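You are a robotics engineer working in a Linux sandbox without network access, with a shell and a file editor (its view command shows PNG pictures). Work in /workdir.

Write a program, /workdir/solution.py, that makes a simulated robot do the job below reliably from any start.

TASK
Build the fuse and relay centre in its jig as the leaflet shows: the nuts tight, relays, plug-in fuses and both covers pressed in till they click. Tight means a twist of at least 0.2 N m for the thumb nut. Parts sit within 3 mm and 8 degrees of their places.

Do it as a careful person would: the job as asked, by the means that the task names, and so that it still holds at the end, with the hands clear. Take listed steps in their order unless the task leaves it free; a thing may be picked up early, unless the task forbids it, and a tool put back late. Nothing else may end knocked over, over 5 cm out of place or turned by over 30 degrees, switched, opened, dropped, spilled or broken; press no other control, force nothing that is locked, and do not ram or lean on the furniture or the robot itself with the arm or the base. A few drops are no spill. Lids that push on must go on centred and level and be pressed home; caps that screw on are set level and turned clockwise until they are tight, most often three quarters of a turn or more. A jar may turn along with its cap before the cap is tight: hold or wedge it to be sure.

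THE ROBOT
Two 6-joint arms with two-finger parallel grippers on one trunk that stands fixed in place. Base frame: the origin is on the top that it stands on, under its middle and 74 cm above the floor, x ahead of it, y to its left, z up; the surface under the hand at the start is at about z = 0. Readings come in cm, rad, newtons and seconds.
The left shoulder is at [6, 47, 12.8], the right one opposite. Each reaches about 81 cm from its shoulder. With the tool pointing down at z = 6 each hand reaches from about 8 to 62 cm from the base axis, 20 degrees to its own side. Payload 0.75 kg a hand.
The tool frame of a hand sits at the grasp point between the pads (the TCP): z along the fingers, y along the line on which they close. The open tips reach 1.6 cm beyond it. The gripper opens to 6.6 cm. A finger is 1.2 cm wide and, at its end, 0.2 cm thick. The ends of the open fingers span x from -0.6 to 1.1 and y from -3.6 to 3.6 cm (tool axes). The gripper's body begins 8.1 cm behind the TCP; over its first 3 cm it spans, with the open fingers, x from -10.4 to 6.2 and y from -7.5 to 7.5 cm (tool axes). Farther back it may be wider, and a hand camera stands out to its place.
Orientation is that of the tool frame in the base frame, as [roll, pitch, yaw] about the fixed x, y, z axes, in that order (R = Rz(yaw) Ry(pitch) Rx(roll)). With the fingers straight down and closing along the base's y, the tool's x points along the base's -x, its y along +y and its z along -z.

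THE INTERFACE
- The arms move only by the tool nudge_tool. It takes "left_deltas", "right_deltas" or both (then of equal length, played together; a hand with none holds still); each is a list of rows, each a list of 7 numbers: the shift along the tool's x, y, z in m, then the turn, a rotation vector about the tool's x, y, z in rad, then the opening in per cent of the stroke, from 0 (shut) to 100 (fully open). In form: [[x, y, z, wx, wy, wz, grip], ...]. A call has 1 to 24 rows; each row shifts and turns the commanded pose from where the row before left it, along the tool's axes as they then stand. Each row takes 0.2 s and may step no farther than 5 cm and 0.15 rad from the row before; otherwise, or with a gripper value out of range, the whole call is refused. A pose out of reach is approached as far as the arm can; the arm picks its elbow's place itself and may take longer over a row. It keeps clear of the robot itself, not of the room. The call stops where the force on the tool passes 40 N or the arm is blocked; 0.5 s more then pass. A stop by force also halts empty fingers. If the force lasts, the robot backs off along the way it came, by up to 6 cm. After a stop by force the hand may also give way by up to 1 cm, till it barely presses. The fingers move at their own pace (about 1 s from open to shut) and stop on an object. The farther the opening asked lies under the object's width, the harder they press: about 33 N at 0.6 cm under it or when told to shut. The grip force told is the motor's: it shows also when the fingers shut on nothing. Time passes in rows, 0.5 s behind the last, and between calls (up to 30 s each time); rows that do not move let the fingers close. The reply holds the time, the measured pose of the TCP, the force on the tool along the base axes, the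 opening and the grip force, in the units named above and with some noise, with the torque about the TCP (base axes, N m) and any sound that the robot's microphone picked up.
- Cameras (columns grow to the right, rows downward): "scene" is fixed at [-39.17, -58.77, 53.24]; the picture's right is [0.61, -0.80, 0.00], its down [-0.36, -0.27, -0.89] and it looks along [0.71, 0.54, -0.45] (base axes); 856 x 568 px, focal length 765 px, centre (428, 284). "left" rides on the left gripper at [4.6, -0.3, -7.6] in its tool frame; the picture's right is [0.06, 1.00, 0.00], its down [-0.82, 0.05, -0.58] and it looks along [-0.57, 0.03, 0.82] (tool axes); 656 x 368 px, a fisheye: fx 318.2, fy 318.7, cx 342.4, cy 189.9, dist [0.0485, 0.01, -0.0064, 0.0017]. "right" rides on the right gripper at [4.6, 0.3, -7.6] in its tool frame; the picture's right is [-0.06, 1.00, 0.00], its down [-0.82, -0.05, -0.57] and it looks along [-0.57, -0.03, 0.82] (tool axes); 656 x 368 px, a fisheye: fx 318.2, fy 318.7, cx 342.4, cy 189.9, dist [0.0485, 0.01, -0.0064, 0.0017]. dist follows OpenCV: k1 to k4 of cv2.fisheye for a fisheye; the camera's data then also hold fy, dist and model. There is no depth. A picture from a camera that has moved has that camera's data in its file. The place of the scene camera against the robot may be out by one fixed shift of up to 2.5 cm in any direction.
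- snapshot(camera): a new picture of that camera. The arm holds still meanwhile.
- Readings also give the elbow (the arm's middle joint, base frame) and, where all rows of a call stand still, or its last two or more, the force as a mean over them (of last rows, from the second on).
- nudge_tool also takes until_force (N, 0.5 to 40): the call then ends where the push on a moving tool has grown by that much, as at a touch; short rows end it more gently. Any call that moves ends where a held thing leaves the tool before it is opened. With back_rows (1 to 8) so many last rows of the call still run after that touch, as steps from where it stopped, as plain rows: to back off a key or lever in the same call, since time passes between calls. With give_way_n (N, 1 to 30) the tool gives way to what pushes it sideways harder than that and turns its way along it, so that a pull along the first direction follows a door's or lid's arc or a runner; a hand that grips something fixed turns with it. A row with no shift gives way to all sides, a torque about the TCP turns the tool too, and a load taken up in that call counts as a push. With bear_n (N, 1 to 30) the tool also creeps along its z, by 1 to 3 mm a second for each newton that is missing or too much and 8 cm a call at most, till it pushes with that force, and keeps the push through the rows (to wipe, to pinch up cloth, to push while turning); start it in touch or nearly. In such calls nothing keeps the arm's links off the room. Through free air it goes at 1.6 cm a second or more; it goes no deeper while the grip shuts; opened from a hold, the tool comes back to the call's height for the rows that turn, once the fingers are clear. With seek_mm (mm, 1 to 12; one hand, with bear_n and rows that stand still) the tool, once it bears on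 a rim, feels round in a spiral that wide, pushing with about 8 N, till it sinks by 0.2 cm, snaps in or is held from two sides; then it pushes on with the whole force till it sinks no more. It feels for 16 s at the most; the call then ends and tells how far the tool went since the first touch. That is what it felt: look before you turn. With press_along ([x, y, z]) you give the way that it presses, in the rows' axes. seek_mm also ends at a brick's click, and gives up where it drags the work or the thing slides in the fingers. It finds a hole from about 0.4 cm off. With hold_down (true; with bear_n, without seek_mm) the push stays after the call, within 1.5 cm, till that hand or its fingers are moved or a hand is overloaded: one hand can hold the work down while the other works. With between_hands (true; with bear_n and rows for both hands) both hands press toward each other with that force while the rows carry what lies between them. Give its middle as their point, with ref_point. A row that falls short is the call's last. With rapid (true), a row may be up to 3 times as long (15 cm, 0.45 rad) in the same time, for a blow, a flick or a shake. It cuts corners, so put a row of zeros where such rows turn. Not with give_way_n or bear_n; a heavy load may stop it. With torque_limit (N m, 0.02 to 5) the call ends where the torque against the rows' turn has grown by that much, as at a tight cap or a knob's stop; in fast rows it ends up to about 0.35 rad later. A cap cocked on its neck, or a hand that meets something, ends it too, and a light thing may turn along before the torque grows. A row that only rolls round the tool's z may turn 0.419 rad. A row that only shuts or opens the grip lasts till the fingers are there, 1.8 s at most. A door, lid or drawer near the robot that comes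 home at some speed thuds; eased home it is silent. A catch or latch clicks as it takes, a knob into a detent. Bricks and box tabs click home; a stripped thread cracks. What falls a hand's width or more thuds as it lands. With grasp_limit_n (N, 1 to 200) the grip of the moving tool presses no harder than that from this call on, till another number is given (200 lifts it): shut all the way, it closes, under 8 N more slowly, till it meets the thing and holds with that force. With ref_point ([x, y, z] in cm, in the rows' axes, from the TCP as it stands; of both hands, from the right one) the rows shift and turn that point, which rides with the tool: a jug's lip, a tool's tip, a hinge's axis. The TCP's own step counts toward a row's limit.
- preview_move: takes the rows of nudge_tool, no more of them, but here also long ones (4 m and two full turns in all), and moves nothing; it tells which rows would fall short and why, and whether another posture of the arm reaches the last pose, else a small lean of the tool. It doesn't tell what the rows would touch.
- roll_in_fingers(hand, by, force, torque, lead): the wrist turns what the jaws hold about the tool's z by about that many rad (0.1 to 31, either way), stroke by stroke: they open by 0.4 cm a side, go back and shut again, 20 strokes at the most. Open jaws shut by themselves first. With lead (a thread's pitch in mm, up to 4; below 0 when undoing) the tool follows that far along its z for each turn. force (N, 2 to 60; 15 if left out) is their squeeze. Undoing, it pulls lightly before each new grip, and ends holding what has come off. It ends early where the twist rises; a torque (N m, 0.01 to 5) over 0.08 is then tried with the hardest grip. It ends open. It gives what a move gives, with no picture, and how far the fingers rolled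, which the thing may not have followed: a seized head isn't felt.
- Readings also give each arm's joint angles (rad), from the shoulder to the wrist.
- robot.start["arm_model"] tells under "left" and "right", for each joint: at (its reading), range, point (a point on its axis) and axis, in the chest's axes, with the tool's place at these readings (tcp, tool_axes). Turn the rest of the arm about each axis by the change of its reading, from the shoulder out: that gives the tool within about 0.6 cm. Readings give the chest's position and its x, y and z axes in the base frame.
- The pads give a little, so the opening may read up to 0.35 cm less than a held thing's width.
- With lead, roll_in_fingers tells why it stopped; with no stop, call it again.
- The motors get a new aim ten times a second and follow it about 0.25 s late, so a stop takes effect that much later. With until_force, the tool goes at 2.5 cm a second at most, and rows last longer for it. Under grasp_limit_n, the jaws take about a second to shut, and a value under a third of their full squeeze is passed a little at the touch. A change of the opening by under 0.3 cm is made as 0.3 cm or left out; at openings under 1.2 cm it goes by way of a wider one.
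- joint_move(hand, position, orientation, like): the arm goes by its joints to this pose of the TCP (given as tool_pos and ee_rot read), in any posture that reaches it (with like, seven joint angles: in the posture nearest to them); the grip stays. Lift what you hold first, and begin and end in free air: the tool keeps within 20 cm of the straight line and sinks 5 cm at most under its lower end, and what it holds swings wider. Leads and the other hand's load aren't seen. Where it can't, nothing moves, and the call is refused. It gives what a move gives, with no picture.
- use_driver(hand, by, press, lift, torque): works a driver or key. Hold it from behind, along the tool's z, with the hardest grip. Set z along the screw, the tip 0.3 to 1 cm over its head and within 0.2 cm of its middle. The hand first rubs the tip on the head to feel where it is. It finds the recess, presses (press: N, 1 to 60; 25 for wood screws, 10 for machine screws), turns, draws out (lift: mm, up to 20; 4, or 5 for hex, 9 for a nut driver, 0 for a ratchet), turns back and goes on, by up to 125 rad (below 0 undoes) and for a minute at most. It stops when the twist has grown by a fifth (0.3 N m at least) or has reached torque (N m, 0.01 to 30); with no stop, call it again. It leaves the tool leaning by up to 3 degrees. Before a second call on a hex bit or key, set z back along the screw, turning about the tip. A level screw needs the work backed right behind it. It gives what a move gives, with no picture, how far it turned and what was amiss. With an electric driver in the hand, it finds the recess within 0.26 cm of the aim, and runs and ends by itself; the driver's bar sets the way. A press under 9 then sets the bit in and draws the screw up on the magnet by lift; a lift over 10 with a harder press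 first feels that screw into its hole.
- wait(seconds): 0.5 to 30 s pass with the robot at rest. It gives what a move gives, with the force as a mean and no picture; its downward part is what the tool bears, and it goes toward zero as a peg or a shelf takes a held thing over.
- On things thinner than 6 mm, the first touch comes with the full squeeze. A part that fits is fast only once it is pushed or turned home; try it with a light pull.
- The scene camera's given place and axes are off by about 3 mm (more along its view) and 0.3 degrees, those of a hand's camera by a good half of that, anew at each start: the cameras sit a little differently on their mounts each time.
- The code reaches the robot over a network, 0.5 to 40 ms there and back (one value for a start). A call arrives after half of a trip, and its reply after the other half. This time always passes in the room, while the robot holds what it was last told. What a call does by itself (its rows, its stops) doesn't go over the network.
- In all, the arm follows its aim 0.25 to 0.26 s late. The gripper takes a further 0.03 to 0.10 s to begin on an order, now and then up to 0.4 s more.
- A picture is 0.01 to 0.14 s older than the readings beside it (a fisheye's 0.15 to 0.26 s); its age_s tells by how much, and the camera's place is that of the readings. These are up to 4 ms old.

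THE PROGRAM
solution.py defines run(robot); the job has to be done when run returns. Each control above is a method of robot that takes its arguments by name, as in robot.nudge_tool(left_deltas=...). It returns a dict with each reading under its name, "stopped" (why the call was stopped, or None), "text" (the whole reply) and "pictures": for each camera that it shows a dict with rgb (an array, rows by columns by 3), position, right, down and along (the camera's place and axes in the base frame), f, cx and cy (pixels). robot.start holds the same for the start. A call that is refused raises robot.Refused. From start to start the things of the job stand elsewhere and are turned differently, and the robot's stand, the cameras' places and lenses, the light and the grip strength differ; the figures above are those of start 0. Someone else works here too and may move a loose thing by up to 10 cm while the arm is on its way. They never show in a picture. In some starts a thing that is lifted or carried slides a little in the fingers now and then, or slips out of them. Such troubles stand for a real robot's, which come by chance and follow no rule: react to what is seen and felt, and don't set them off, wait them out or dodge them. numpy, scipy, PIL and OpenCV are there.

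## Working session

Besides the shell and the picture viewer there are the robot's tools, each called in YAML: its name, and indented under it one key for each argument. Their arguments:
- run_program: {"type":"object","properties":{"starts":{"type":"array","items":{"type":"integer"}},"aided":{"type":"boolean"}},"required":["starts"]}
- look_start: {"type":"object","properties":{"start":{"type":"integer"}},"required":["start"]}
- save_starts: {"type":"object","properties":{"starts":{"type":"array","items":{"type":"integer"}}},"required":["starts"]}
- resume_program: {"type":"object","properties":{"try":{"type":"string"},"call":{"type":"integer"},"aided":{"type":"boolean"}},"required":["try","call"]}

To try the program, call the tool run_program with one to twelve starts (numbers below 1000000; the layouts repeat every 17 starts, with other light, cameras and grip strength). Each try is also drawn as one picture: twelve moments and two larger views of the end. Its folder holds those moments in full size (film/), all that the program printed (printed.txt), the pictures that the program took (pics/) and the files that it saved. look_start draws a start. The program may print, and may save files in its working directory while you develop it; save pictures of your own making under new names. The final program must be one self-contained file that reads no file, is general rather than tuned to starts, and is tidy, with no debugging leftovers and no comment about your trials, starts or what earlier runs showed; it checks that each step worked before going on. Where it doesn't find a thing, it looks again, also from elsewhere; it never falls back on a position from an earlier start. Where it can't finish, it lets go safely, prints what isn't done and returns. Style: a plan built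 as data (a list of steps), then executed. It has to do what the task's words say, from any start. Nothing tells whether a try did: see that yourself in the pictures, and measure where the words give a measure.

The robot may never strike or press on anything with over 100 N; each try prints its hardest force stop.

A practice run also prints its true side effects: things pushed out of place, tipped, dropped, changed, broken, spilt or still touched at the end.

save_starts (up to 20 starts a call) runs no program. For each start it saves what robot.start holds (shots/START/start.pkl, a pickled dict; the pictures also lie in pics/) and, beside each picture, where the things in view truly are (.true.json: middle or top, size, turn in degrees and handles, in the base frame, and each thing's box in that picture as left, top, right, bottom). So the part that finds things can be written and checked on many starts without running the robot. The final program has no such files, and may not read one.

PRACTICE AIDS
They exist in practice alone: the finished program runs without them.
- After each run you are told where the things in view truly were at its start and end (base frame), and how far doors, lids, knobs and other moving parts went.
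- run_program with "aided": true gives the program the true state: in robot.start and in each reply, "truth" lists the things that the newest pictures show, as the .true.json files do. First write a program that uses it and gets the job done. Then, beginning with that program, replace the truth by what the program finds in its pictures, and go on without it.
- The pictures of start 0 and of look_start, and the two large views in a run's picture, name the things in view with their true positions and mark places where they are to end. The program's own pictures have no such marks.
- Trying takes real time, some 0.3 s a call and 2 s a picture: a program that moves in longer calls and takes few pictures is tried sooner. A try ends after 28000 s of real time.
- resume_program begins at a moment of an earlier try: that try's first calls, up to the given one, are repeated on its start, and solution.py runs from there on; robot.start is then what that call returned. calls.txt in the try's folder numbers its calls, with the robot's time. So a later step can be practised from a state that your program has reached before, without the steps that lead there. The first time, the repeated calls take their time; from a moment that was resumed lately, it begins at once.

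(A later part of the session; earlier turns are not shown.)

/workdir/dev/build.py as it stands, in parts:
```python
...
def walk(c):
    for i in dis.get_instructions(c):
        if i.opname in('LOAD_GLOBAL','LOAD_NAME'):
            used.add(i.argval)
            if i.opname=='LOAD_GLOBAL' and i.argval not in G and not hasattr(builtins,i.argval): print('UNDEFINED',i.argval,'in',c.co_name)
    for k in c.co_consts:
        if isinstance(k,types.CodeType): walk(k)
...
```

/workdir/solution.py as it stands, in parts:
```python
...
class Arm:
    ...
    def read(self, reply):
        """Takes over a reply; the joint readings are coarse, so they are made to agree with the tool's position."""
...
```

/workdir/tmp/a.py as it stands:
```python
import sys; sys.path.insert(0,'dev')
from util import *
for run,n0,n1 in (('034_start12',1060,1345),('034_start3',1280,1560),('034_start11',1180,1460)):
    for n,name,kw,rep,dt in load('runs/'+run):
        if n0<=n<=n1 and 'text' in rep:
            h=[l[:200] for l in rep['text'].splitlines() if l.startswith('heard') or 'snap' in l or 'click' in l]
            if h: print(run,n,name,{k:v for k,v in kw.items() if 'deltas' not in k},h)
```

```bash
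cd /workdir; cat src/75_plan.py src/90_job.py
```

```text
# ---------------------------------------------------------------- choosing grips

HOVER = 3.0
STEEPEST = math.cos(58 * DEG)

# A hand at a part: the part's pose as the grip has it, the tool's pose, the opening that clears the part, and the cost.
Hold = namedtuple("Hold", "arm grip pose tool opening cost")
# Taking a part and putting it somewhere; final tells whether that is its place in the box.
Move = namedtuple("Move", "cost take put final")
# What is added to a move's cost when it only turns a part over, and when it does not even do that.
TURNED_OVER, NO_BETTER = 10.0, 20.0


def levelled(tool, core, share):
    """The tool's pose with this share of its sideways lean taken out."""
    closing = tool[:3, 1]
    turn = unit(np.cross(closing, UP)) * -math.asin(closing[2]) * share
    return shift(*core) @ from_twist([0.0, 0.0, 0.0, *turn]) @ shift(*-core) @ tool


def straddles(kind, tool, opening):
    """Whether the open fingers, at a pose in a part's frame, are clear of that part."""
    return (kind.shape.bodies.distance(apply(tool, hand_points(opening))).min() > 0.02
            and finger_bodies(round(opening, 1)).distance(apply(inv(tool), kind.points)).min() > 0.02)


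def try_hold(bench, arm, kind, pose, grip, share, things, taking):
    """A hold, if the arm reaches it and the fingers have room."""
    sunk = apply(pose, kind.shape.corners)[:, 2].min()
    sunk = sunk if sunk < 0.3 else 0.0
    standing = raised(pose, -sunk)
    tool, roll = standing @ grip.pose, abs(pose[2, :3] @ grip.pose[:3, 1])
    if share:
        tool = levelled(tool, apply(standing, kind.core), share)
    if apply(tool, TIP_CORNERS)[:, 2].min() - abs(tool[2, 1]) * grip.width / 2 < 0.08 or tool[2, 2] > -STEEPEST:
        return None
    q = arm.reach(tool)
    if q is None or arm.reach(raised(tool, HOVER)) is None:
        return None
    for play in (1.6, 0.8) if taking else (0.6,):
        opening = grip.width + play + 2 * roll * share
        among, over = bench.room(arm, q, opening, things)
        if among > 0 and over > 0 and straddles(kind, inv(standing) @ tool, opening):
            among = min(among, bench.room(arm, q, grip.width, things)[0])
            cost = arm.effort(q) + 1 + tool[2, 2] + 0.7 * max(0.0, 1 - among / 0.7) + roll * (1 + 2 * share)
            cost += 0.3 * (taking and play < 1) + bench.setbacks_at(tool)
            return Hold(arm, grip, pose, raised(tool, sunk), opening, cost) if among > 0 and bench.setbacks_at(tool) < 2 else None
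    return None


def holds(bench, arm, kind, pose, grips, things, taking):
    """For each of these grips, the best way to take a part at a pose, or else to put it there."""
    found, grips = {}, list(grips)
    axes = np.array([grip.pose[:3, :3] for grip in grips]).reshape(-1, 3, 3)
    for turned in (pose @ turn for turn in kind.turns):
        _, rolls, ups = (turned[2, :3] @ axes).T
        for index in np.flatnonzero((ups < -0.4) & (np.abs(rolls) < 0.72)):
            grip = grips[index]
            for share in (0.0, 0.5, 1.0) if taking and abs(rolls[index]) > 0.1 else (0.0,):
                least = found[grip].cost if grip in found else 99.0
                if 1 + ups[index] + abs(rolls[index]) < least - 0.1:
                    hold = try_hold(bench, arm, kind, turned, grip, share, things, taking)
                    if hold and hold.cost < least:
                        found[grip] = hold
    return found


def cheapest(moves):
    return min((move for move in moves if move), key=lambda move: move.cost, default=None)


def pair_up(takes, puts, final):
    """The cheapest move by a grip that serves at both ends, or None."""
    return cheapest(Move(take.cost + puts[grip].cost + grip.cost, take, puts[grip], final) for grip, take in takes.items() if grip in puts)


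def free_spots(bench, arms, things, count=2):
    """The roomiest places on the table within easy reach of these arms."""
    places = level_grid((10, 53), (-54, 55), 1.5, 2.0).reshape(-1, 3)
    merit = np.minimum(np.min([thing.bodies.distance(places) for thing in things], axis=0), 9.0)
    merit -= 0.3 * np.maximum(0, np.abs(places[:, 1]) - 46)
    for tool in bench.setbacks:
        merit -= 3 * (np.linalg.norm(places - tool[:3, 3], axis=1) < 5)
    for arm in arms:
        away = np.linalg.norm(places[:, :2] - arm.kin.shoulder[:2], axis=1)
        merit -= 0.12 * np.abs(away - 40) + 20 * ((away < 24) | (away > 56))
    chosen = []
    for place in places[np.argsort(-merit)]:
        if len(chosen) < count and all(norm(place - other) > 7 for other in chosen):
            chosen.append(place)
    return chosen


def ways_to_lie(kind, rest, places):
    round_one = len(kind.turns) > 2 and abs(rest[2, 2]) > 0.99
    return [kind.lying(rest, *place[:2], yaw * DEG) for place in places for yaw in range(0, 360, 360 if round_one else 30)]


def best_takes(bench, arm, part, things):
    takes = holds(bench, arm, part.kind, part.pose, part.kind.grips, things, True)
    return dict(sorted(takes.items(), key=lambda item: item[1].cost + item[0].cost)[:40])


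def lay_ready(bench, part, takes, arm, fitter, fittings, things):
    """The best move that lays a part down so that it can be fitted from there, or else at least turns it over."""
    kind, moves = part.kind, []
    places = free_spots(bench, {arm, fitter}, things)
    now = np.argmin(leans(kind, part.pose))
    choices = [(order, rest, fittings) for order, rest in enumerate(kind.rests)] + [(0, tumble, {}) for tumble in kind.tumbles]
    for order, rest, onward_holds in choices:
        ranked = []
        for pose in ways_to_lie(kind, rest, places):
            onward = pair_up(holds(bench, fitter, kind, pose, onward_holds, things, True), fittings, True)
            cost = onward.cost if onward else TURNED_OVER if order < now else NO_BETTER + bench.chance.uniform(0, 5)
            ranked.append((0.5 * order + cost, pose))
        for cost, pose in sorted(ranked, key=lambda entry: entry[0]):
            if moves and cost > cheapest(moves).cost - 0.4:
                break
            move = pair_up(takes, holds(bench, arm, kind, pose, takes, things, False), False)
            if move:
                moves.append(move._replace(cost=cost + 0.4 * move.cost))
        if moves and cheapest(moves).cost < TURNED_OVER:
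            break
    return cheapest(moves)


def plan_move(bench, part, goal, fitter, things):
    """The next move that brings a part toward its goal, or None."""
    kind = part.kind
    fittings = holds(bench, fitter, kind, goal, [grip for grip in kind.grips if grip.final], things, False)
    if not fittings:
        return None
    direct = pair_up(holds(bench, fitter, kind, part.pose, fittings, things, True), fittings, True)
    if direct and direct.cost < 3.0:
        return direct
    moves = [direct._replace(cost=direct.cost - 1.5)] if direct else []
    for arm in sorted(bench.arms.values(), key=lambda arm: arm is not fitter):
        takes = {} if arm is not fitter and cheapest(moves) else best_takes(bench, arm, part, things)
        if takes:
            moves.append(lay_ready(bench, part, takes, arm, fitter, fittings, things))
    return cheapest(moves)


def lay_aside(bench, arm, kind, takes, things):
    """The best move by one of these holds that lays a part on any free spot, or None."""
    places = free_spots(bench, [arm], things)
    for rest in kind.rests:
        move = cheapest(pair_up(takes, holds(bench, arm, kind, pose, takes, things, False), False) for pose in ways_to_lie(kind, rest, places))
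        if move:
            return move
    return None


def ways_out(bench, arm, part, things):
    """Shifts over the table that bring a part into the open: those that let it be taken, and the others."""
    points, ranked = apply(part.pose, part.kind.points), []
    least = min(clearance(things, points), 0.3) - 0.2
    for way in (apply(rot_z(yaw * DEG), (length, 0.0, 0.0)) for yaw in range(0, 360, 20) for length in (2.0, 4.0, 7.0)):
        if all(clearance(things, points + share * way) > least for share in np.linspace(0, 1, 7)[1:]):
            away = norm((part.core + way - arm.kin.shoulder)[:2])
            ranked.append((0.15 * abs(away - 40) + 0.15 * norm(way) - clearance(things, points + way), way))
    ways = [way for _, way in sorted(ranked, key=lambda entry: entry[0])[:10]]
    frees = [bool(best_takes(bench, arm, Part(part.kind, shift(*way) @ part.pose), things)) for way in ways]
    return [[way for way, free in zip(ways, frees) if free == wanted] for wanted in (True, False)]


def tips_at(place, height, yaw, tilt):
    tool = tool_down((0, 0, 0), yaw, tilt * DEG)
    return make_pose(tool, (*(place - apply(tool, TIP))[:2], height - apply(tool, TIP_CORNERS)[:, 2].min()))


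def behind(part, way):
    """Ways to set the shut fingertips behind a part: (tool, opening, cost)."""
    ahead, local = unit(way), inv(part.pose)
    for off in (0.0, 0.7, -0.7):
        place = part.core + off * np.cross(UP, ahead)
        for yaw, tilt in itertools.product(range(0, 360, 30), (0, -15, 15, -25, 25, -35, 35)):
            tool = tips_at(place, max(0.3, part.core[2] - 0.8), heading(way) + yaw * DEG, tilt)
            while not straddles(part.kind, local @ tool, 0.0):
                tool = shift(*-0.25 * ahead) @ tool
            yield shift(*-0.15 * ahead) @ tool, 0.0, abs(off) + 2 - 2 * abs(tool[:3, 1] @ ahead)


def astride(part, arm):
    """Ways to reach in toward the arm's base and set the open fingers on both sides of a part, however it is turned."""
    outward = unit(flat(part.core - arm.kin.shoulder))
    for off, yaw, tilt in itertools.product((0.0, 0.4, 0.8), range(-45, 46, 15), (-15, -22, -30, -45)):
        tool = tips_at(part.core + off * outward, 0.2, heading(outward) + yaw * DEG, tilt)
        wide_enough = [opening for opening in (4.2, 5.0, 5.8, FULL_OPENING) if straddles(part.kind, inv(part.pose) @ tool, opening - 0.6)]
        if wide_enough:
            yield tool, wide_enough[0], 1 + off


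def plan_push(bench, arm, part, ways, things):
    """A hold that can slide a part over the table, and the shift; the first with room to spare, else the least cramped."""
    def judged(tool, opening, cost, steps):
        postures = [arm.reach(shift(*step) @ tool) for step in steps]
        if any(q is None for q in postures) or bench.setbacks_at(tool) > 1:
            return math.inf, -math.inf
        room = min(bench.room(arm, q, opening, things)[0] for q in postures)
        cost += arm.effort(postures[0]) + 1 + tool[2, 2] + bench.setbacks_at(tool)
        return cost + max(0.0, 1 - room) + 8 * max(0.0, 0.2 - room), room

    cramped, grabs = [], list(astride(part, arm))
    for way in ways:
        tools = sorted([*behind(part, way), *grabs], key=lambda entry: judged(*entry, [0 * UP]))[:40]
        (cost, room), tool, opening = min(((judged(*entry, [0 * UP, HOVER * UP, way / 2, way, way + HOVER * UP]), *entry[:2])
                                           for entry in tools), key=lambda entry: entry[0])
        log("   way", way.round(1), "cost %.1f room %.2f" % (cost, room), opening)  # DEV
        planned = Hold(arm, None, part.pose, tool, opening, cost), way
        if room > 0:
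            return planned
        cramped += [planned] * (room > -0.7)
    return min(cramped, key=lambda planned: planned[0].cost, default=None)
# ---------------------------------------------------------------- the job

# One part: where it ends in the box's frame, what finishes it and how far down that takes it, how far above
# where it is let go it first meets the box, whether its fit is so snug that the way in has to be felt for,
# and how far to the left it comes down so as to pass its neighbour.
Step = namedtuple("Step", "name kind hand place finish travel entry snug aside", defaults=[False, 0.0])


def across(x, y, z):
    return shift(x, y, z) @ rot_z(math.pi / 2)


ROWS = (("far", ROW), ("near", -ROW))
# For each column of pockets: the height of a plug's middle when it is home, and what goes into the far and the near row.
PLUGS = [(3.68, POWER_RELAY, POWER_RELAY), (3.68, MICRO_RELAY, MICRO_RELAY),
         (3.45, FUSE_20, FUSE_30), (3.45, FUSE_40, FUSE_20), (3.45, FUSE_30, FUSE_60)]
PLAN = [
    Step("busbar", BUSBAR, "left", across(0.0, STUD_COLUMNS[0], 4.82), None, 0.0, 1.6),
    *(Step(kind.name, kind, "left", across(x, 8.65, 4.7), None, 0.0, 1.36) for kind, (_, x) in zip((STRIP_150, STRIP_100), ROWS)),
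    *(Step(f"thumb nut {column + 1}, {row} row", NUT, "left", across(x, y, 5.6), tighten, 0.7, 0.47)
      for column, y in enumerate(STUD_COLUMNS) for row, x in ROWS),
    *(Step(f"{kind.name}, {row} row", kind, "right", across(x, y, z), press, 0.5, 0.35, snug=True)
      for (z, *kinds), y in zip(PLUGS, POCKET_COLUMNS) for kind, (row, x) in zip(kinds, ROWS)),
    Step("stud cover", STUD_COVER, "left", shift(0.0, 8.585, LEDGE + 2.42), press, 0.12, 0.58),
    Step("socket cover", SOCKET_COVER, "right", shift(0.0, -5.535, LEDGE + 1.85), press, 0.12, 0.65, aside=-0.6),
]
NEEDED = Counter(step.kind for step in PLAN)


def locate(bench, arm, kind):
    """A loose part of a kind, seen from close by; what is not where it was is looked for nearby, then everywhere."""
    def urgency(part):
        return bench.box.near(part.core, 0.1), part.handled, part.known, -norm(part.core - arm.kin.shoulder)

    for surveys in range(3):
        if surveys == 2:
            bench.false_spots = []
        if surveys:
            survey(bench, look_elsewhere(bench) if surveys > 1 else ())
        for _ in range(12):
            part = max(bench.loose(kind), key=urgency, default=None)
            if part is None:
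                break
            if part.known or examine(bench, arm, part):
                return part
            bench.parts.remove(part)
            bench.false_spots.append((kind, part.core))
            search(bench, arm, kind, part.core)
    raise Trouble("it was not found")


def slide_out(bench, arm, part):
    """Slides a part that the fingers cannot get at into the open; tells whether that was done."""
    arm, things = nearest_arm(bench, part.core, arm), bench.things(part)
    for ways in [] if best_takes(bench, arm, part, things) else ways_out(bench, arm, part, things):
        planned = plan_push(bench, arm, part, ways, things)
        if planned:
            log("  push", part.kind.name, planned[1].round(1))  # DEV
            push(bench, part, *planned)
            return True
    return False


def make_room(bench, arm, part, goal):
    """Lays aside the loose part that lies nearest to a part or to its goal."""
    others = [other for other in bench.parts if other is not part and not other.fitted]
    for other in sorted(others, key=lambda other: other.bodies.distance(np.array([part.core, goal[:3, 3]])).min())[:3]:
        if examine(bench, arm, other):
            mover, things = nearest_arm(bench, other.core, arm), bench.things(other)
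            move = lay_aside(bench, mover, other.kind, best_takes(bench, mover, other, things), things)
            if move:
                pick(bench, other, move.take)
                return set_down(bench, move.put)
    raise Trouble("there is no way to take it")


def fetch(bench, step):
    """Gets a part into the hand that fits it; gives the hold by which it goes in."""
    arm, goal = bench.arms[step.hand], raised(bench.box.pose @ step.place, step.travel)
    for attempt in range(6):
        part = locate(bench, arm, step.kind)
        move = plan_move(bench, part, goal, arm, bench.things(part))
        if move is None or (move.cost > NO_BETTER and attempt == 4):
            if not slide_out(bench, arm, part):
                make_room(bench, arm, part, goal)
            continue
        log("  move", move.final, move.take.arm.hand, "cost %.2f" % move.cost, "tilts %.0f %.0f" % tuple(angle_between(h.tool[:3, 2], -UP) / DEG for h in move[1:3]), "width", move.take.grip.width, move.put.tool[:3, 3].round(1))  # DEV
        pick(bench, part, move.take)
        if move.final:
            return move.put
        set_down(bench, move.put)
        part.known &= move.cost < TURNED_OVER
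    raise Trouble("there is no way to take it")


def recover(bench):
    """Brings both hands into free air, empty, and looks for what has fallen."""
    reply = bench.robot.wait(seconds=0.5)
    for arm in bench.arms.values():
        arm.read(reply)
        fallen = arm.held if arm.held and not still_holds(arm) else None
        if fallen:
            arm.held = None
            bench.parts.remove(fallen)
            arm.set_grip(arm.hold.opening)
        if not arm.held and arm.opening > arm.grip + 0.3:
            arm.set_grip(min(FULL_OPENING, arm.opening + 0.8))
        if arm.tool[2, 3] < 12:
            arm.rise(HOVER)
        if arm.held:
            move = lay_aside(bench, arm, arm.held.kind, {arm.hold.grip: arm.hold}, bench.things())
            if move is None:
                raise Trouble("there is no place to lay it down")
            set_down(bench, move.put)
        if fallen:
            search(bench, arm, fallen.kind, arm.tool[:3, 3])
            if bench.lacks(fallen.kind):
                survey(bench)


def sits_right(bench, views, part, step, height):
    gap, angle, score = measure(bench, views, part, step)
    return score > 0.6 * part.kind.clear_score and norm(gap[:2]) < 0.35 and -0.3 < gap[2] < height + 0.3 and angle < 12 * DEG


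def check(bench, arm, part, step, height):
    """Whether a part sits in its place, at most so high; a picture that says no is checked from elsewhere."""
    arm.set_grip(FULL_OPENING)
    views = [arm.look()]
    while not sits_right(bench, views, part, step, height):
        if len(views) == 3:
            return False
        views.append(look_closely(bench, arm, part.core, 12 + 2 * part.shape.radius, views, part))
    return True


def carry_out(bench, step):
    """Does one step; after a mishap the hands are freed and it is taken up again, now and then with a new survey."""
    arm, part, reason = bench.arms[step.hand], None, None
    for attempt in range(14):
        try:
            if attempt:
                recover(bench)
            if part is None or not part.fitted:
                if attempt in (4, 9):
                    survey(bench)
                put = fetch(bench, step)
                part = arm.held
                seat(bench, step, put)
            part.fitted = check(bench, arm, part, step, step.travel)
            if not part.fitted:
                raise Trouble("it does not sit in its place")
            if step.finish:
                step.finish(bench, arm, part, step)
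            return part
        except bench.mishaps as mishap:
            reason = mishap
            log("  TROUBLE", step.name, mishap, *[__import__("traceback").format_exc()] * isinstance(mishap, ValueError))  # DEV
    raise Trouble(f"{step.name}: {reason}")


def get_ready(bench):
    if bench.box: return  # DEV
    for _ in range(3):
        try:
            unfold(bench)
            return survey(bench, calibrate_arms(bench))
        except bench.mishaps as mishap:
            reason = mishap
            log("  TROUBLE", "start", mishap)  # DEV
    raise Trouble(f"the first look round: {reason}")


def run(robot):
    bench, done = Bench(robot), {}
    try:
        get_ready(bench)
        for step in PLAN:
            if step.name in done or skipped(step): continue  # DEV
            checkpoint(bench, done, step)  # DEV
            done[step.name] = carry_out(bench, step)
    except Trouble as trouble:
        log("STOPPED", trouble); print("STOPPED", trouble); done = {step.name: None for step in PLAN} | done  # DEV
        print(f"Stopped at {trouble}. Not done:", "; ".join(step.name for step in PLAN if step.name not in done))
    checkpoint(bench, done, None)  # DEV
    with contextlib.suppress(*bench.mishaps):
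        recover(bench)
        for arm in bench.arms.values():
            bench.park(arm)
```

```bash
cd /workdir; cat src/80_skills.py; cat exp/dev.py; cat exp/rec.py
```

```text
# ---------------------------------------------------------------- taking and putting

def squeezed(in_hand, grip, core):
    """A part's pose in the hand once the pads have squared and centred it."""
    axis, middle = in_hand[:3, :3] @ grip.pose[:3, 1], apply(in_hand, core)
    turn = unit(np.cross(axis, (0, 1, 0))) * angle_between(axis, (0, 1, 0))
    return from_twist([middle[0], 0.0, middle[2], *turn]) @ shift(*-middle) @ in_hand


def glance(bench, arm, part, pose):
    """Fits a part, whose pose is nearly known, in one picture from where the hand stands."""
    spread = (0.25, 0.25, 0.08, 0.02, 0.02, 0.06)
    view, hiders = arm.look(), bench.hiders(apply(pose, part.kind.core), part)
    fits = [refit([view], part.kind, pose, hiders, spread, lengths) for lengths in ((0.8, 0.5, 0.3, 0.15, 0.08), (0.3, 0.15, 0.08))]
    return max(fits, key=lambda fit: fit.score)


def come_down(bench, part, take):
    """Brings the fingers down to a part, by a last look at it; gives the tool's pose there."""
    arm, hover = take.arm, raised(take.tool, HOVER)
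    openings = np.linspace(min(FULL_OPENING, max(5.0, take.opening + 2.0)), take.opening, 5)
    q = arm.kin.inverse(hover)
    arm.grip = next((wide for wide in openings if bench.room(arm, q, wide, bench.things())[0] > 0.2), take.opening)
    bench.travel(arm, hover)
    seen, part.known = glance(bench, arm, part, take.pose), False
    log("   last look %.2f (was %.2f) seen %.0f" % (seen.score, part.score, seen.seen), (seen.pose - take.pose)[:3, 3].round(2))  # DEV
    if seen.score > part.kind.faint_score:
        part.pose = seen.pose
    elif part.lost_at is not None and norm(part.core - part.lost_at) < 0.5:
        part.pose = take.pose
    else:
        part.lost_at = part.core
        raise Trouble("it is no longer where it was")
    tool = part.pose @ inv(take.pose) @ take.tool
    arm.set_grip(take.opening)
    along_pads = unit(UP - tool[2, 1] * tool[:3, 1])
    arm.lower(tool, (2.2, 1.5, 0.9), way_up=along_pads)
    arm.lower(tool, (0.4, 0.0), free=False, way_up=along_pads)
    log("   at grip", arm.miss(tool).round(2), arm.force)  # DEV
    if norm(arm.miss(tool)) > 0.6:
        raise Trouble("the fingers did not get down to it")
    return tool


def push(bench, part, hold, way):
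    """Slides a part over the table, ahead of the shut fingertips or between the fingers."""
    arm = hold.arm
    with bench.trying(hold.tool):
        tool = shift(*way) @ come_down(bench, part, hold)
        arm.set_grip(0.0)
        arm.move(shift(*0.3 * unit(way)) @ tool, 0.7, free=False)
    log("   pushed", hold.opening, arm.opening, arm.miss(tool).round(2), arm.force)  # DEV
    arm.set_grip(hold.opening)
    arm.move(shift(*-0.3 * unit(way)) @ arm.tool, free=False)
    arm.rise(HOVER)
    part.pose = shift(*way) @ part.pose


def draw_out(arm, tray):
    """Rocks the held part out of a tray's pocket, where it may be wedged, till the tray is seen to stay behind."""
    start, part = arm.tool, arm.held
    lifted, middle = raised(start, 1.0), shift(*part.core + UP)
    for angle in (0.11, 0.17, 0.23):
        turns = [about(side * angle) for about in (rot_y, rot_x, rot_z) for side in (1, -1)]
        for turn in [UPRIGHT, *turns, UPRIGHT]:
            arm.move(middle @ turn @ inv(middle) @ lifted, free=False)
        arm.rise(1.5)
        view = arm.look()
        fit = refit_thing([view], tray, [Thing(part.shape, view.tool @ arm.in_hand).bodies])
        log("   tray %.2f" % fit.score, arm.force, to_twist(inv(tray.pose) @ fit.pose).round(2))  # DEV
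        if fit.score > 0.42:
            tray.pose = fit.pose
            return
    arm.move(start, 0.7, free=False)
    let_go(arm, arm.hold.opening)
    raise Trouble("it is stuck in its tray")


def pick(bench, part, take):
    """Takes a part and lifts it."""
    arm = take.arm
    with bench.trying(take.tool):
        come_down(bench, part, take)
        arm.set_grip(max(0.0, take.grip.width - 1.0))
        log("   shut", arm.opening, take.grip.width)  # DEV
        if not -0.45 < arm.opening - take.grip.width < 0.3:
            arm.set_grip(take.opening)
            raise Trouble("the fingers missed it")
        arm.held, arm.hold, part.handled = part, take, True
        arm.in_hand = arm.as_taken = squeezed(inv(arm.tool) @ part.pose, take.grip, part.kind.core)
        tray = pocket_holder(part.pose, bench.fixtures)
        if tray:
            draw_out(arm, tray)
        arm.rise(HOVER)
        if not see_in_hand(arm, arm.look(), part.shape):
            raise Trouble("it does not lie in the fingers as planned")


def still_holds(arm):
    return arm.opening > arm.hold.grip.width - 0.5


def see_in_hand(arm, view, shape):
    """Finds where the held part lies between the fingers; that it has slid far is believed only on clear evidence."""
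    kind, pose = arm.held.kind, view.tool @ arm.as_taken
    if not still_holds(arm):
        raise Trouble("it slipped out of the fingers")
    frame = view.tool @ shift(*apply(arm.as_taken, kind.core))

    def fitted(slide):
        start = frame @ slide @ inv(frame) @ pose
        return fit_shape([view], shape, start, frame, (0.2, 0.05, 0.15, 0.01, 0.04, 0.015), (10, 6, 4, 3))

    fit = fitted(np.eye(4))
    shifts = [(0.0, 0.0)] if fit.score > 0.7 * kind.clear_score else [(x, z) for x in (-0.4, 0.0, 0.4) for z in (0.0, 0.5)]
    others = [fitted(shift(x, 0.0, z) @ rot_y(turn)) for x, z in shifts for turn in (-0.25, 0.0, 0.25)]
    fit = max([fit] + [other for other in others if other.score > 1.35 * fit.score and other.seen > 0.8 * fit.seen], key=lambda fit: fit.score)
    log("   in hand %.2f seen %.0f" % (fit.score, fit.seen), to_twist(inv(frame) @ fit.pose @ inv(pose) @ frame).round(3))  # DEV
    if fit.score > 0.5 * kind.clear_score:
        arm.in_hand = inv(view.tool) @ fit.pose
    return fit.score > 0.5 * kind.clear_score


def let_go(arm, opening):
    part, arm.held = arm.held, None
    part.pose = arm.tool @ arm.in_hand
    arm.set_grip(opening)
    arm.rise(HOVER)


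def set_down(bench, put):
    """Lays the held part on the table and sees whether it stayed as it was laid."""
    arm, part = put.arm, put.arm.held
    with bench.trying(put.tool):
        bench.travel(arm, raised(put.tool, HOVER))
        see_in_hand(arm, arm.look(), part.shape)
        tool = put.pose @ inv(arm.in_hand)
        tool = raised(tool, max(0.0, 0.08 - apply(tool, hand_points(arm.opening))[:, 2].min()))
        arm.lower(tool, (1.6, 0.8))
        arm.lower(tool, (0.3, 0.0), free=False)
    log("   put down", arm.miss(tool).round(2), arm.force)  # DEV
    let_go(arm, put.opening + 0.8)
    arm.set_grip(FULL_OPENING)
    seen = glance(bench, arm, part, make_pose(put.pose, (*part.pose[:2, 3], put.pose[2, 3])))
    log("   lies %.2f" % seen.score)  # DEV
    part.pose, part.score, part.known = seen.pose, seen.score, seen.score > part.kind.clear_score


# ---------------------------------------------------------------- fitting parts to the box

# The twist that a tight nut bears, in N m, and the openings at which the fingers hold it and clear it.
NUT_TWIST, NUT_HELD, NUT_FREE = 0.2, 1.6, 3.5


def see_box(bench, view, *hiders):
    """The box's pose as one picture has it."""
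    hiders = [*hiders, *(part.bodies for part in bench.parts if part.fitted and part.shape.opaque)]
    fit = fit_box(view, bench.box.pose, hiders=hiders)
    if fit.score < 0.45:
        fit = max(fit, fit_box(view, bench.box.pose, True, hiders), key=lambda fit: fit.score)
    log("   box %.2f seen %.0f" % (fit.score, fit.seen), to_twist(inv(bench.box.pose) @ fit.pose).round(3))  # DEV
    return fit.pose if fit.score > 0.3 else bench.box.pose


def aim_at_box(bench, arm, place):
    """From a picture with the part in the hand: the tool's pose that brings the part to a place in the box."""
    view = arm.look()
    if not see_in_hand(arm, view, arm.held.kind.on_box):
        raise Trouble("it does not lie in the fingers as planned")
    held = Thing(arm.held.shape, view.tool @ arm.in_hand)
    goal = see_box(bench, view, *[held.bodies] * held.shape.opaque) @ place @ inv(arm.in_hand)
    q = arm.kin.inverse(goal)
    if q is None or clearance(bench.things(), apply(bench.box.pose @ place @ inv(arm.in_hand), hand_points(arm.opening))) < -0.1:
        raise Trouble("it has slid too far in the fingers")
    return goal


def enter(arm, goal, foot, step):
    """Lowers the held part onto its studs or into its pocket, feeling for the way if need be; tells whether it went in."""
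    arm.lower(goal, step.entry + np.array([0.15, -0.1, -0.35, -0.6]), free=False)
    left = -arm.miss(goal, foot)[2]
    log("   entered", arm.miss(goal, foot).round(2), arm.force)  # DEV
    if left < step.entry - 0.3 and not step.snug:
        arm.lower(goal, [height for height in (0.5, 0.0, -0.25) if height < step.entry - 0.7], free=False)
        return True
    arm.feel_for_hole(6.0, 0.3)
    log("   felt", arm.miss(goal, foot).round(2), arm.force, arm.reply["stopped"], arm.sounds)  # DEV
    return -arm.miss(goal, foot)[2] < step.entry - 0.15 and norm(arm.miss(goal, foot)[:2]) < 0.6


def seat(bench, step, put):
    """Brings the held part into its place and lets go of it."""
    arm, part = put.arm, put.arm.held
    place = inv(bench.box.pose) @ put.pose
    aside = shift(*bench.box.pose[:3, 1] * step.aside)
    bench.travel(arm, aside @ raised(put.tool, step.entry + 4.0))
    bench.sounds.clear()
    goal = aim_at_box(bench, arm, place)
    arm.lower(aside @ goal, step.entry + np.array([2.6, 1.6]))
    for leeway in (0.2, 0.2, 0.3, 0.3, 0.3):
        arm.lower(goal, step.entry + np.array([1.1, 0.7, 0.4]))
        goal, foot = aim_at_box(bench, arm, place), apply(arm.in_hand, part.shape.low * UP)
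        log("   over its place", arm.miss(raised(goal, step.entry), foot).round(2), (to_twist(goal @ inv(arm.tool))[3:] / DEG).round(1))  # DEV
        if norm(arm.miss(goal, foot)[:2]) < leeway and (enter(arm, goal, foot, step) or bench.heard_click):
            break
        arm.rise(step.entry + 1.7 + arm.miss(goal, foot)[2])
    else:
        raise Trouble("it does not go in")
    log("   seated", arm.miss(goal, foot).round(2), arm.force)  # DEV
    let_go(arm, put.opening)
    part.pose, part.fitted = bench.box.pose @ step.place, True


def over_box(bench, arm, point, yaws):
    """Brings the fingers upright over a point of the box; gives the tool's pose with its middle line's tip on that point."""
    tools = [tool_down(point, yaw) @ shift(z=-TIP[2]) for yaw in yaws]
    reached = [(tool, arm.reach(bench.box.pose @ tool)) for tool in tools]
    costs = [arm.effort(q) - min(0.0, bench.room(arm, q, arm.grip, bench.fixtures)[0]) if q is not None else 99.0 for _, q in reached]
    tool = tools[int(np.argmin(costs))]
    bench.travel(arm, raised(bench.box.pose @ tool, HOVER))
    return see_box(bench, arm.look()) @ tool


def press(bench, arm, part, step):
    """Presses on a part with the fingertips, harder and harder till it clicks."""
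    if bench.heard_click:
        return
    arm = nearest_arm(bench, part.core, arm, 54)
    arm.grip = part.kind.grips[0].width - 1.1
    tool = over_box(bench, arm, apply(step.place, part.shape.high * UP) + step.travel * UP, (0.5 * math.pi, -0.5 * math.pi))
    tool = tool @ shift(-TIP[0] / 2)
    arm.lower(tool, (2.2, 1.5, 0.9, 0.5, 0.2))
    arm.move(raised(tool, -0.35), 0.2, free=False)
    touching = arm.aim
    log("   touch", arm.miss(tool).round(2), arm.force)  # DEV
    with contextlib.suppress(Stopped):
        force = 0
        while not bench.heard_click and force < 80:
            force += 7 if arm.force[2] < 30 else min(20 + 8 * part.troubles, 36)
            arm.bear_down(touching, force)
            log("   press", force, arm.miss(tool).round(2), arm.force, arm.sounds)  # DEV
        arm.bear_down(touching, 0)
    log("   pressed", arm.miss(tool).round(2), arm.force, arm.sounds, arm.reply["stopped"])  # DEV
    home = bench.heard_click or (part.troubles > 2 and arm.miss(tool)[2] > step.travel - 0.2)
    arm.rise(HOVER)
    if not home:
        part.troubles += 1
        raise Trouble("it did not click")


def spin_down(arm, tool):
    """Turns a nut by strokes of the wrist, about the hand's own axis, till it meets resistance."""
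    arm.lower(tool, (2.2, 1.5, 0.9, 0.4, 0.0))
    arm.hang(tool[:3, 3])
    log("   at nut", arm.miss(tool).round(2), arm.force, arm.q[5].round(2))  # DEV
    for stroke in range(16):
        arm.roll(-2.3 - arm.aim[5])
        if arm.miss(tool)[2] < -0.15:
            arm.rise(arm.miss(tool)[2])
            arm.hang(tool[:3, 3])
        arm.set_grip(NUT_HELD)
        if arm.opening < 2.1:
            raise Trouble("the nut is not on its stud")
        try:
            arm.roll(4.6, torque_limit=0.3)
        except Stopped as stop:
            log("   stop", stroke, (tool - arm.tool)[:3, 3].round(2), arm.force, arm.torque, stop)  # DEV
            if "torque" not in str(stop):
                raise
            return arm.set_grip(NUT_FREE)
        log("   stroke", stroke, (tool - arm.tool)[:3, 3].round(2), arm.force, arm.torque[2], arm.opening)  # DEV
        arm.set_grip(NUT_FREE)


def twist_on(arm, tool):
    """Takes a nut anew in the middle of the pads and turns it on in small steps; gives the twist that it was felt to bear."""
    tool = tool @ rot_z(heading((inv(tool) @ arm.tool)[:, 0])) @ shift(-TIP[0], 0.0, 0.2)
    arm.rise(1.2)
    arm.lower(tool, (0.9, 0.4, 0.0))
    arm.hang(tool[:3, 3])
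    arm.set_grip(NUT_HELD)
    log("   regrip", arm.miss(tool).round(2), arm.force, arm.opening)  # DEV
    twists = [0.0]
    while len(twists) < 12 and min(twists[-2:]) < 1.7 * NUT_TWIST and arm.opening > 2.25:
        arm.roll(0.06)
        twists.append(arm.torque[2])
    log("   twists", np.array(twists), arm.miss(tool).round(2), arm.force, arm.opening)  # DEV
    arm.set_grip(NUT_FREE)
    return max(map(min, zip(twists, twists[1:])), default=0.0)


def tighten(bench, arm, part, step):
    """Turns a nut down and tight. The twist is read with the wrist's friction in it, so more is asked for."""
    arm.grip, stud = NUT_FREE, step.place[:3, 3]
    toward = heading(apply(bench.box.pose, stud) - arm.kin.shoulder) - heading(bench.box.pose[:, 0])
    tool = over_box(bench, arm, stud + 0.4 * UP, [toward])
    spin_down(arm, tool)
    twist = twist_on(arm, tool)
    arm.rise(HOVER)
    if twist < (1.6 if part.troubles < 3 else 1.35) * NUT_TWIST:
        part.troubles += 1
        raise Trouble("the nut is not tight")


def measure(bench, views, part, step):
    """How a part sits against its place: its shift, the angle that it is off by, and how well it was seen."""
    goal = bench.box.pose @ step.place
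    hiders, anchored = bench.hiders(goal[:3, 3], part), [copy.copy(view) for view in views]
    for view in anchored:
        view.pose = bench.box.pose @ inv(see_box(bench, view)) @ view.pose
    spread, reaches = (0.15, 0.15, 0.25, 0.05, 0.05, 0.05), reaches_for(views, goal[:3, 3], (0.35, 0.2, 0.12, 0.08))
    starts = [raised(goal, height) for height in {0.0, step.travel}]
    fit = max((fit_shape(anchored, part.kind.on_box, start, shift(*start[:3, 3]), spread, reaches, hiders) for start in starts),
              key=lambda fit: fit.score)
    gap = (fit.pose - goal)[:3, 3]
    log("   measure", step.name, gap.round(2), "angle %.1f score %.2f seen %.0f" % (turn_between(part.kind, fit.pose, goal) / DEG, fit.score, fit.seen))  # DEV
    return gap, turn_between(part.kind, fit.pose, goal), fit.score
import re, io, glob, json
np.set_printoptions(precision=3,suppress=True,linewidth=200)
_R=[None]; SKIP=[]
def log(*a):
    r=_R[0]; line=' '.join(str(x) for x in a); r.txt.write('%4d %s\n'%(r.n,line)); r.txt.flush()
    if 'TROUBLE' in line: r.nt=r.__dict__.get('nt',0)+1
def _names():
    G=globals(); N={}
    for n,v in G.items():
        if isinstance(v,(Kind,Shape)) or isinstance(v,type) and v.__module__==__name__: N[id(v)]=('g',n)
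        if isinstance(v,Kind):
            N[id(v.shape)]=('s',n)
            for i,g in enumerate(v.grips): N[id(g)]=('grip',n,i)
    return N
class _P(pickle.Pickler):
    def persistent_id(s,o): return ('robot',) if isinstance(o,Rec) else ('hold',) if isinstance(o,Hold) else s.N.get(id(o))
class _U(pickle.Unpickler):
    def persistent_load(s,k):
        G=globals()
        return _R[0] if k[0]=='robot' else None if k[0]=='hold' else G[k[1]] if k[0]=='g' else G[k[1]].shape if k[0]=='s' else G[k[1]].grips[k[2]]
def _key(rep): return '%.1f_%.2f_%.2f_%.2f'%(rep['time'],rep['left_tool_pos'][0],rep['right_tool_pos'][1],rep['right_tool_pos'][0])
def checkpoint(bench,done,step):
    r=bench.robot; rep=r.wait(seconds=0.5)
    for a in bench.arms.values(): a.read(rep); a.reply=None
    os.makedirs('ck',exist_ok=True)
    with open(f'ck/{r.n}.pk','wb') as f:
        p=_P(f); p.N=_names(); p.dump((bench,done,r.n))
    open('/workdir/data/ck_index.txt','a').write(f'{_key(rep)} {os.path.abspath(f"ck/{r.n}.pk")}\n')
    log('CKPT',step.name if step else 'end','t=%.0f cpu=%.0f real=%.0f'%(rep['time'],time.process_time(),time.time()-r.t0))
def resumed(r):
    if r.start['time']<1: return Bench(r),{}
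    idx=[l.split() for l in open('/workdir/data/ck_index.txt')]; k=np.array([float(x) for x in _key(r.start).split('_')])
    path=min(idx[::-1],key=lambda e: np.abs((np.array([float(x) for x in e[0].split('_')])-k)*[.1,1,1,1]).sum())[1]
    path=globals().get('CK',path)
    bench,done,r.n=_U(open(path,'rb')).load(); log('resumed',path)
    class S0: start=pickle.load(open('/workdir/shots/0/start.pkl','rb'))
    upgrade(bench,S0)
    for a in bench.arms.values():
        a.read(r.start)
        if 'CK' in globals(): a.lose_aim()
    return bench,done
def upgrade(bench,r):
    fresh=Bench(r)
    for h,a in bench.arms.items(): a.__dict__={**vars(fresh.arms[h]),**vars(a)}
    bench.sounds=[]
    for a in bench.arms.values(): a.sounds=bench.sounds
    for p in bench.parts: p.__dict__={**vars(Part(p.kind,p.pose)),**vars(p)}
    bench.__dict__={**vars(fresh),**vars(bench)}
    return bench
def skipped(step): return any(re.search(s,step.name) for s in SKIP)
_run=run
def run(robot):
    _R[0]=r=Rec(robot,True); r.txt=open('log.txt','w')
    try: _run(r)
    finally: print('END troubles',r.__dict__.get('nt',0),'t=%.0f calls=%d cpu=%.0f real=%.0f'%(r.last['time'],r.n,time.process_time(),time.time()-r.t0))
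import pickle, time, os, sys
class Rec:
    """dev wrapper: logs each call and reply (pictures as jpg/png refs)"""
    def __init__(s, robot, keep=False):
        s.r=robot; s.Refused=robot.Refused; s.start=s.start0=s.last=robot.start; s.n=0; s.keep=keep
        s.f=open('log.pkl','wb'); s.dump('start',{},robot.start,0); s.t0=time.time()
    def dump(s,name,kw,rep,dt):
        rep=dict(rep); pics={}
        for c,p in rep.get('pictures',{}).items():
            p=dict(p); rgb=p.pop('rgb')
            if s.keep or name=='start':
                os.makedirs('im',exist_ok=True)
                p['file']=f'im/{s.n:04d}_{c}.png'; cv2.imwrite(p['file'],rgb[:,:,::-1],[cv2.IMWRITE_PNG_COMPRESSION,1])
            pics[c]=p
        rep['pictures']=pics
        pickle.dump((s.n,name,kw,rep,dt),s.f); s.f.flush()
    def note(s,what,**kw):
        pickle.dump((s.n,'note:'+what,kw,{},0),s.f); s.f.flush()
    def __getattr__(s,name):
        def call(**kw):
            t=time.time()
            if s.n>globals().get('LIMIT',10**9): raise SystemExit('limit')
            try: rep=getattr(s.r,name)(**kw)
            except s.Refused as e:
                s.n+=1; s.dump(name,kw,{'refused':str(e)},time.time()-t); raise
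            s.n+=1; s.last=rep if 'time' in rep else s.last; s.dump(name,kw,rep,time.time()-t)
            return rep
        return call
```

```bash
cd /workdir; export OMP_NUM_THREADS=1 OPENBLAS_NUM_THREADS=1; cp -r src old/src_pretidy; python3 dev/build.py final; cp solution.py tmp/final_pretidy.py
for f in src/*.py; do awk -v f=$f 'length($0)>120 && $0 !~ /# DEV$/ {print f":"NR}' $f; done | tr '\n' ' '
python3 - <<'E'
import ast,collections
t=ast.parse(open('/workdir/solution.py').read())
loads=collections.Counter(); stores=collections.Counter(); defs=[]
for n in ast.walk(t):
    if isinstance(n,ast.Attribute):
        (loads if isinstance(n.ctx,ast.Load) else stores)[n.attr]+=1
    if isinstance(n,ast.ClassDef):
        defs+=[(n.name,m.name) for m in n.body if isinstance(m,ast.FunctionDef)]
print('\nattrs never read',[a for a in stores if not loads[a]])
print('methods never used',[d for d in defs if not loads[d[1]] and d[1]!='__init__'])
print('used once',[d for d in defs if loads[d[1]]==1])
# unused locals and args
for f in ast.walk(t):
    if isinstance(f,ast.FunctionDef):
        names=[n for n in ast.walk(f) if isinstance(n,ast.Name)]
        L={n.id for n in names if isinstance(n.ctx,ast.Load)}; S={n.id for n in names if isinstance(n.ctx,ast.Store)}
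        S|={a.arg for a in f.args.args}|{h.name for h in ast.walk(f) if isinstance(h,ast.ExceptHandler) and h.name}
        u=S-L-{'_','self'}
        if u: print(f.name,u)
G={n.name for n in t.body if isinstance(n,(ast.FunctionDef,ast.ClassDef))}
for f in ast.walk(t):
    if isinstance(f,ast.FunctionDef):
        S={n.id for n in ast.walk(f) if isinstance(n,ast.Name) and isinstance(n.ctx,ast.Store)}|{a.arg for a in f.args.args}
        if S&G: print('shadows',f.name,S&G)
E
grep -n "top_radius\|\.moved(\|\.rays(\|on_level\|information" solution.py | head -30
```

```text
2407 lines
unused: []
src/20_view.py:26 src/20_view.py:74 src/30_shapes.py:70 src/30_shapes.py:243 src/30_shapes.py:262 src/40_things.py:78 src/40_things.py:84 src/45_kinds.py:27 src/45_kinds.py:30 src/45_kinds.py:37 src/45_kinds.py:39 src/45_kinds.py:46 src/45_kinds.py:50 src/45_kinds.py:58 src/45_kinds.py:65 src/45_kinds.py:77 src/45_kinds.py:80 src/45_kinds.py:88 src/45_kinds.py:94 src/45_kinds.py:95 src/45_kinds.py:101 src/45_kinds.py:102 src/45_kinds.py:103 src/50_arm.py:70 src/50_arm.py:76 src/50_arm.py:133 src/50_arm.py:168 src/50_arm.py:178 src/62_find.py:28 src/62_find.py:48 src/63_spot.py:63 src/63_spot.py:77 src/65_recognise.py:75 src/65_recognise.py:93 src/70_bench.py:31 src/70_bench.py:42 src/74_stock.py:13 src/74_stock.py:18 src/74_stock.py:30 src/74_stock.py:46 src/74_stock.py:57 src/74_stock.py:58 src/74_stock.py:80 src/74_stock.py:81 src/74_stock.py:121 src/74_stock.py:129 src/74_stock.py:150 src/74_stock.py:160 src/74_stock.py:162 src/75_plan.py:47 src/75_plan.py:74 src/75_plan.py:96 src/75_plan.py:109 src/75_plan.py:148 src/75_plan.py:189 src/75_plan.py:195 src/75_plan.py:207 src/80_skills.py:14 src/80_skills.py:115 src/80_skills.py:117 src/80_skills.py:173 src/80_skills.py:179 src/80_skills.py:215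 src/80_skills.py:218 src/80_skills.py:230 src/80_skills.py:276 src/80_skills.py:313 src/90_job.py:14 src/90_job.py:19 src/90_job.py:123 
attrs never read ['information']
methods never used [('View', 'on_level')]
used once [('Kinematics', '__init__'), ('Kinematics', 'from_reading'), ('Kinematics', 'to_reading'), ('View', '__init__'), ('View', 'lens'), ('View', 'rays'), ('View', 'inside'), ('View', 'cover'), ('View', 'unmasked'), ('Solid', '__init__'), ('Bodies', '__init__'), ('Shape', '__init__'), ('Shape', 'against_dark'), ('Shape', 'seen_from'), ('Thing', '__init__'), ('Fit', '__init__'), ('Grip', '__init__'), ('Kind', '__init__'), ('Kind', 'lying'), ('Part', '__init__'), ('Arm', '__init__'), ('Arm', 'feel_for_hole'), ('Arm', 'swing'), ('Bench', '__init__'), ('Bench', 'loose'), ('Bench', 'way')]
spin_down {'stroke'}
shadows sample {'flat'}
shadows trace_edges {'across'}
shadows trace_labels {'across'}
shadows fit_shape {'across'}
shadows likeness {'across'}
shadows lens {'flat'}
shadows rays {'flat'}
shadows hide {'enter'}
220:    def on_level(self, pixels, height):
221:        rays = self.rays(pixels)
332:def disc(x, y, radius, z, paint="plain", weight=1.0, top_radius=None):
333:    return Solid(circle(x, y, radius), *z, paint, weight, circle(x, y, top_radius or radius))
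441:        return self.shape.bodies.moved(self.pose)
537:    def __init__(self, pose, score, seen, information):
538:        self.pose, self.score, self.seen, self.information = pose, score, seen, information
546:    score, seen, information = 0.0, 0.0, stiffness
565:            information = jacobian.T @ (jacobian * trust[:, None])
566:            step = np.linalg.solve(information + stiffness, jacobian.T @ (trust * offsets) - stiffness @ gone)
570:    return Fit(current, score, seen, information)
1013:        fingers = [solid.moved(seen_tool) for solid in finger_solids(view.opening, 0.1)]
1166:    for _, pose in search_outlines(views, [solid.moved(floor) for solid in solids], np.array(yaws) * DEG, TABLE, things)[:2]:
```

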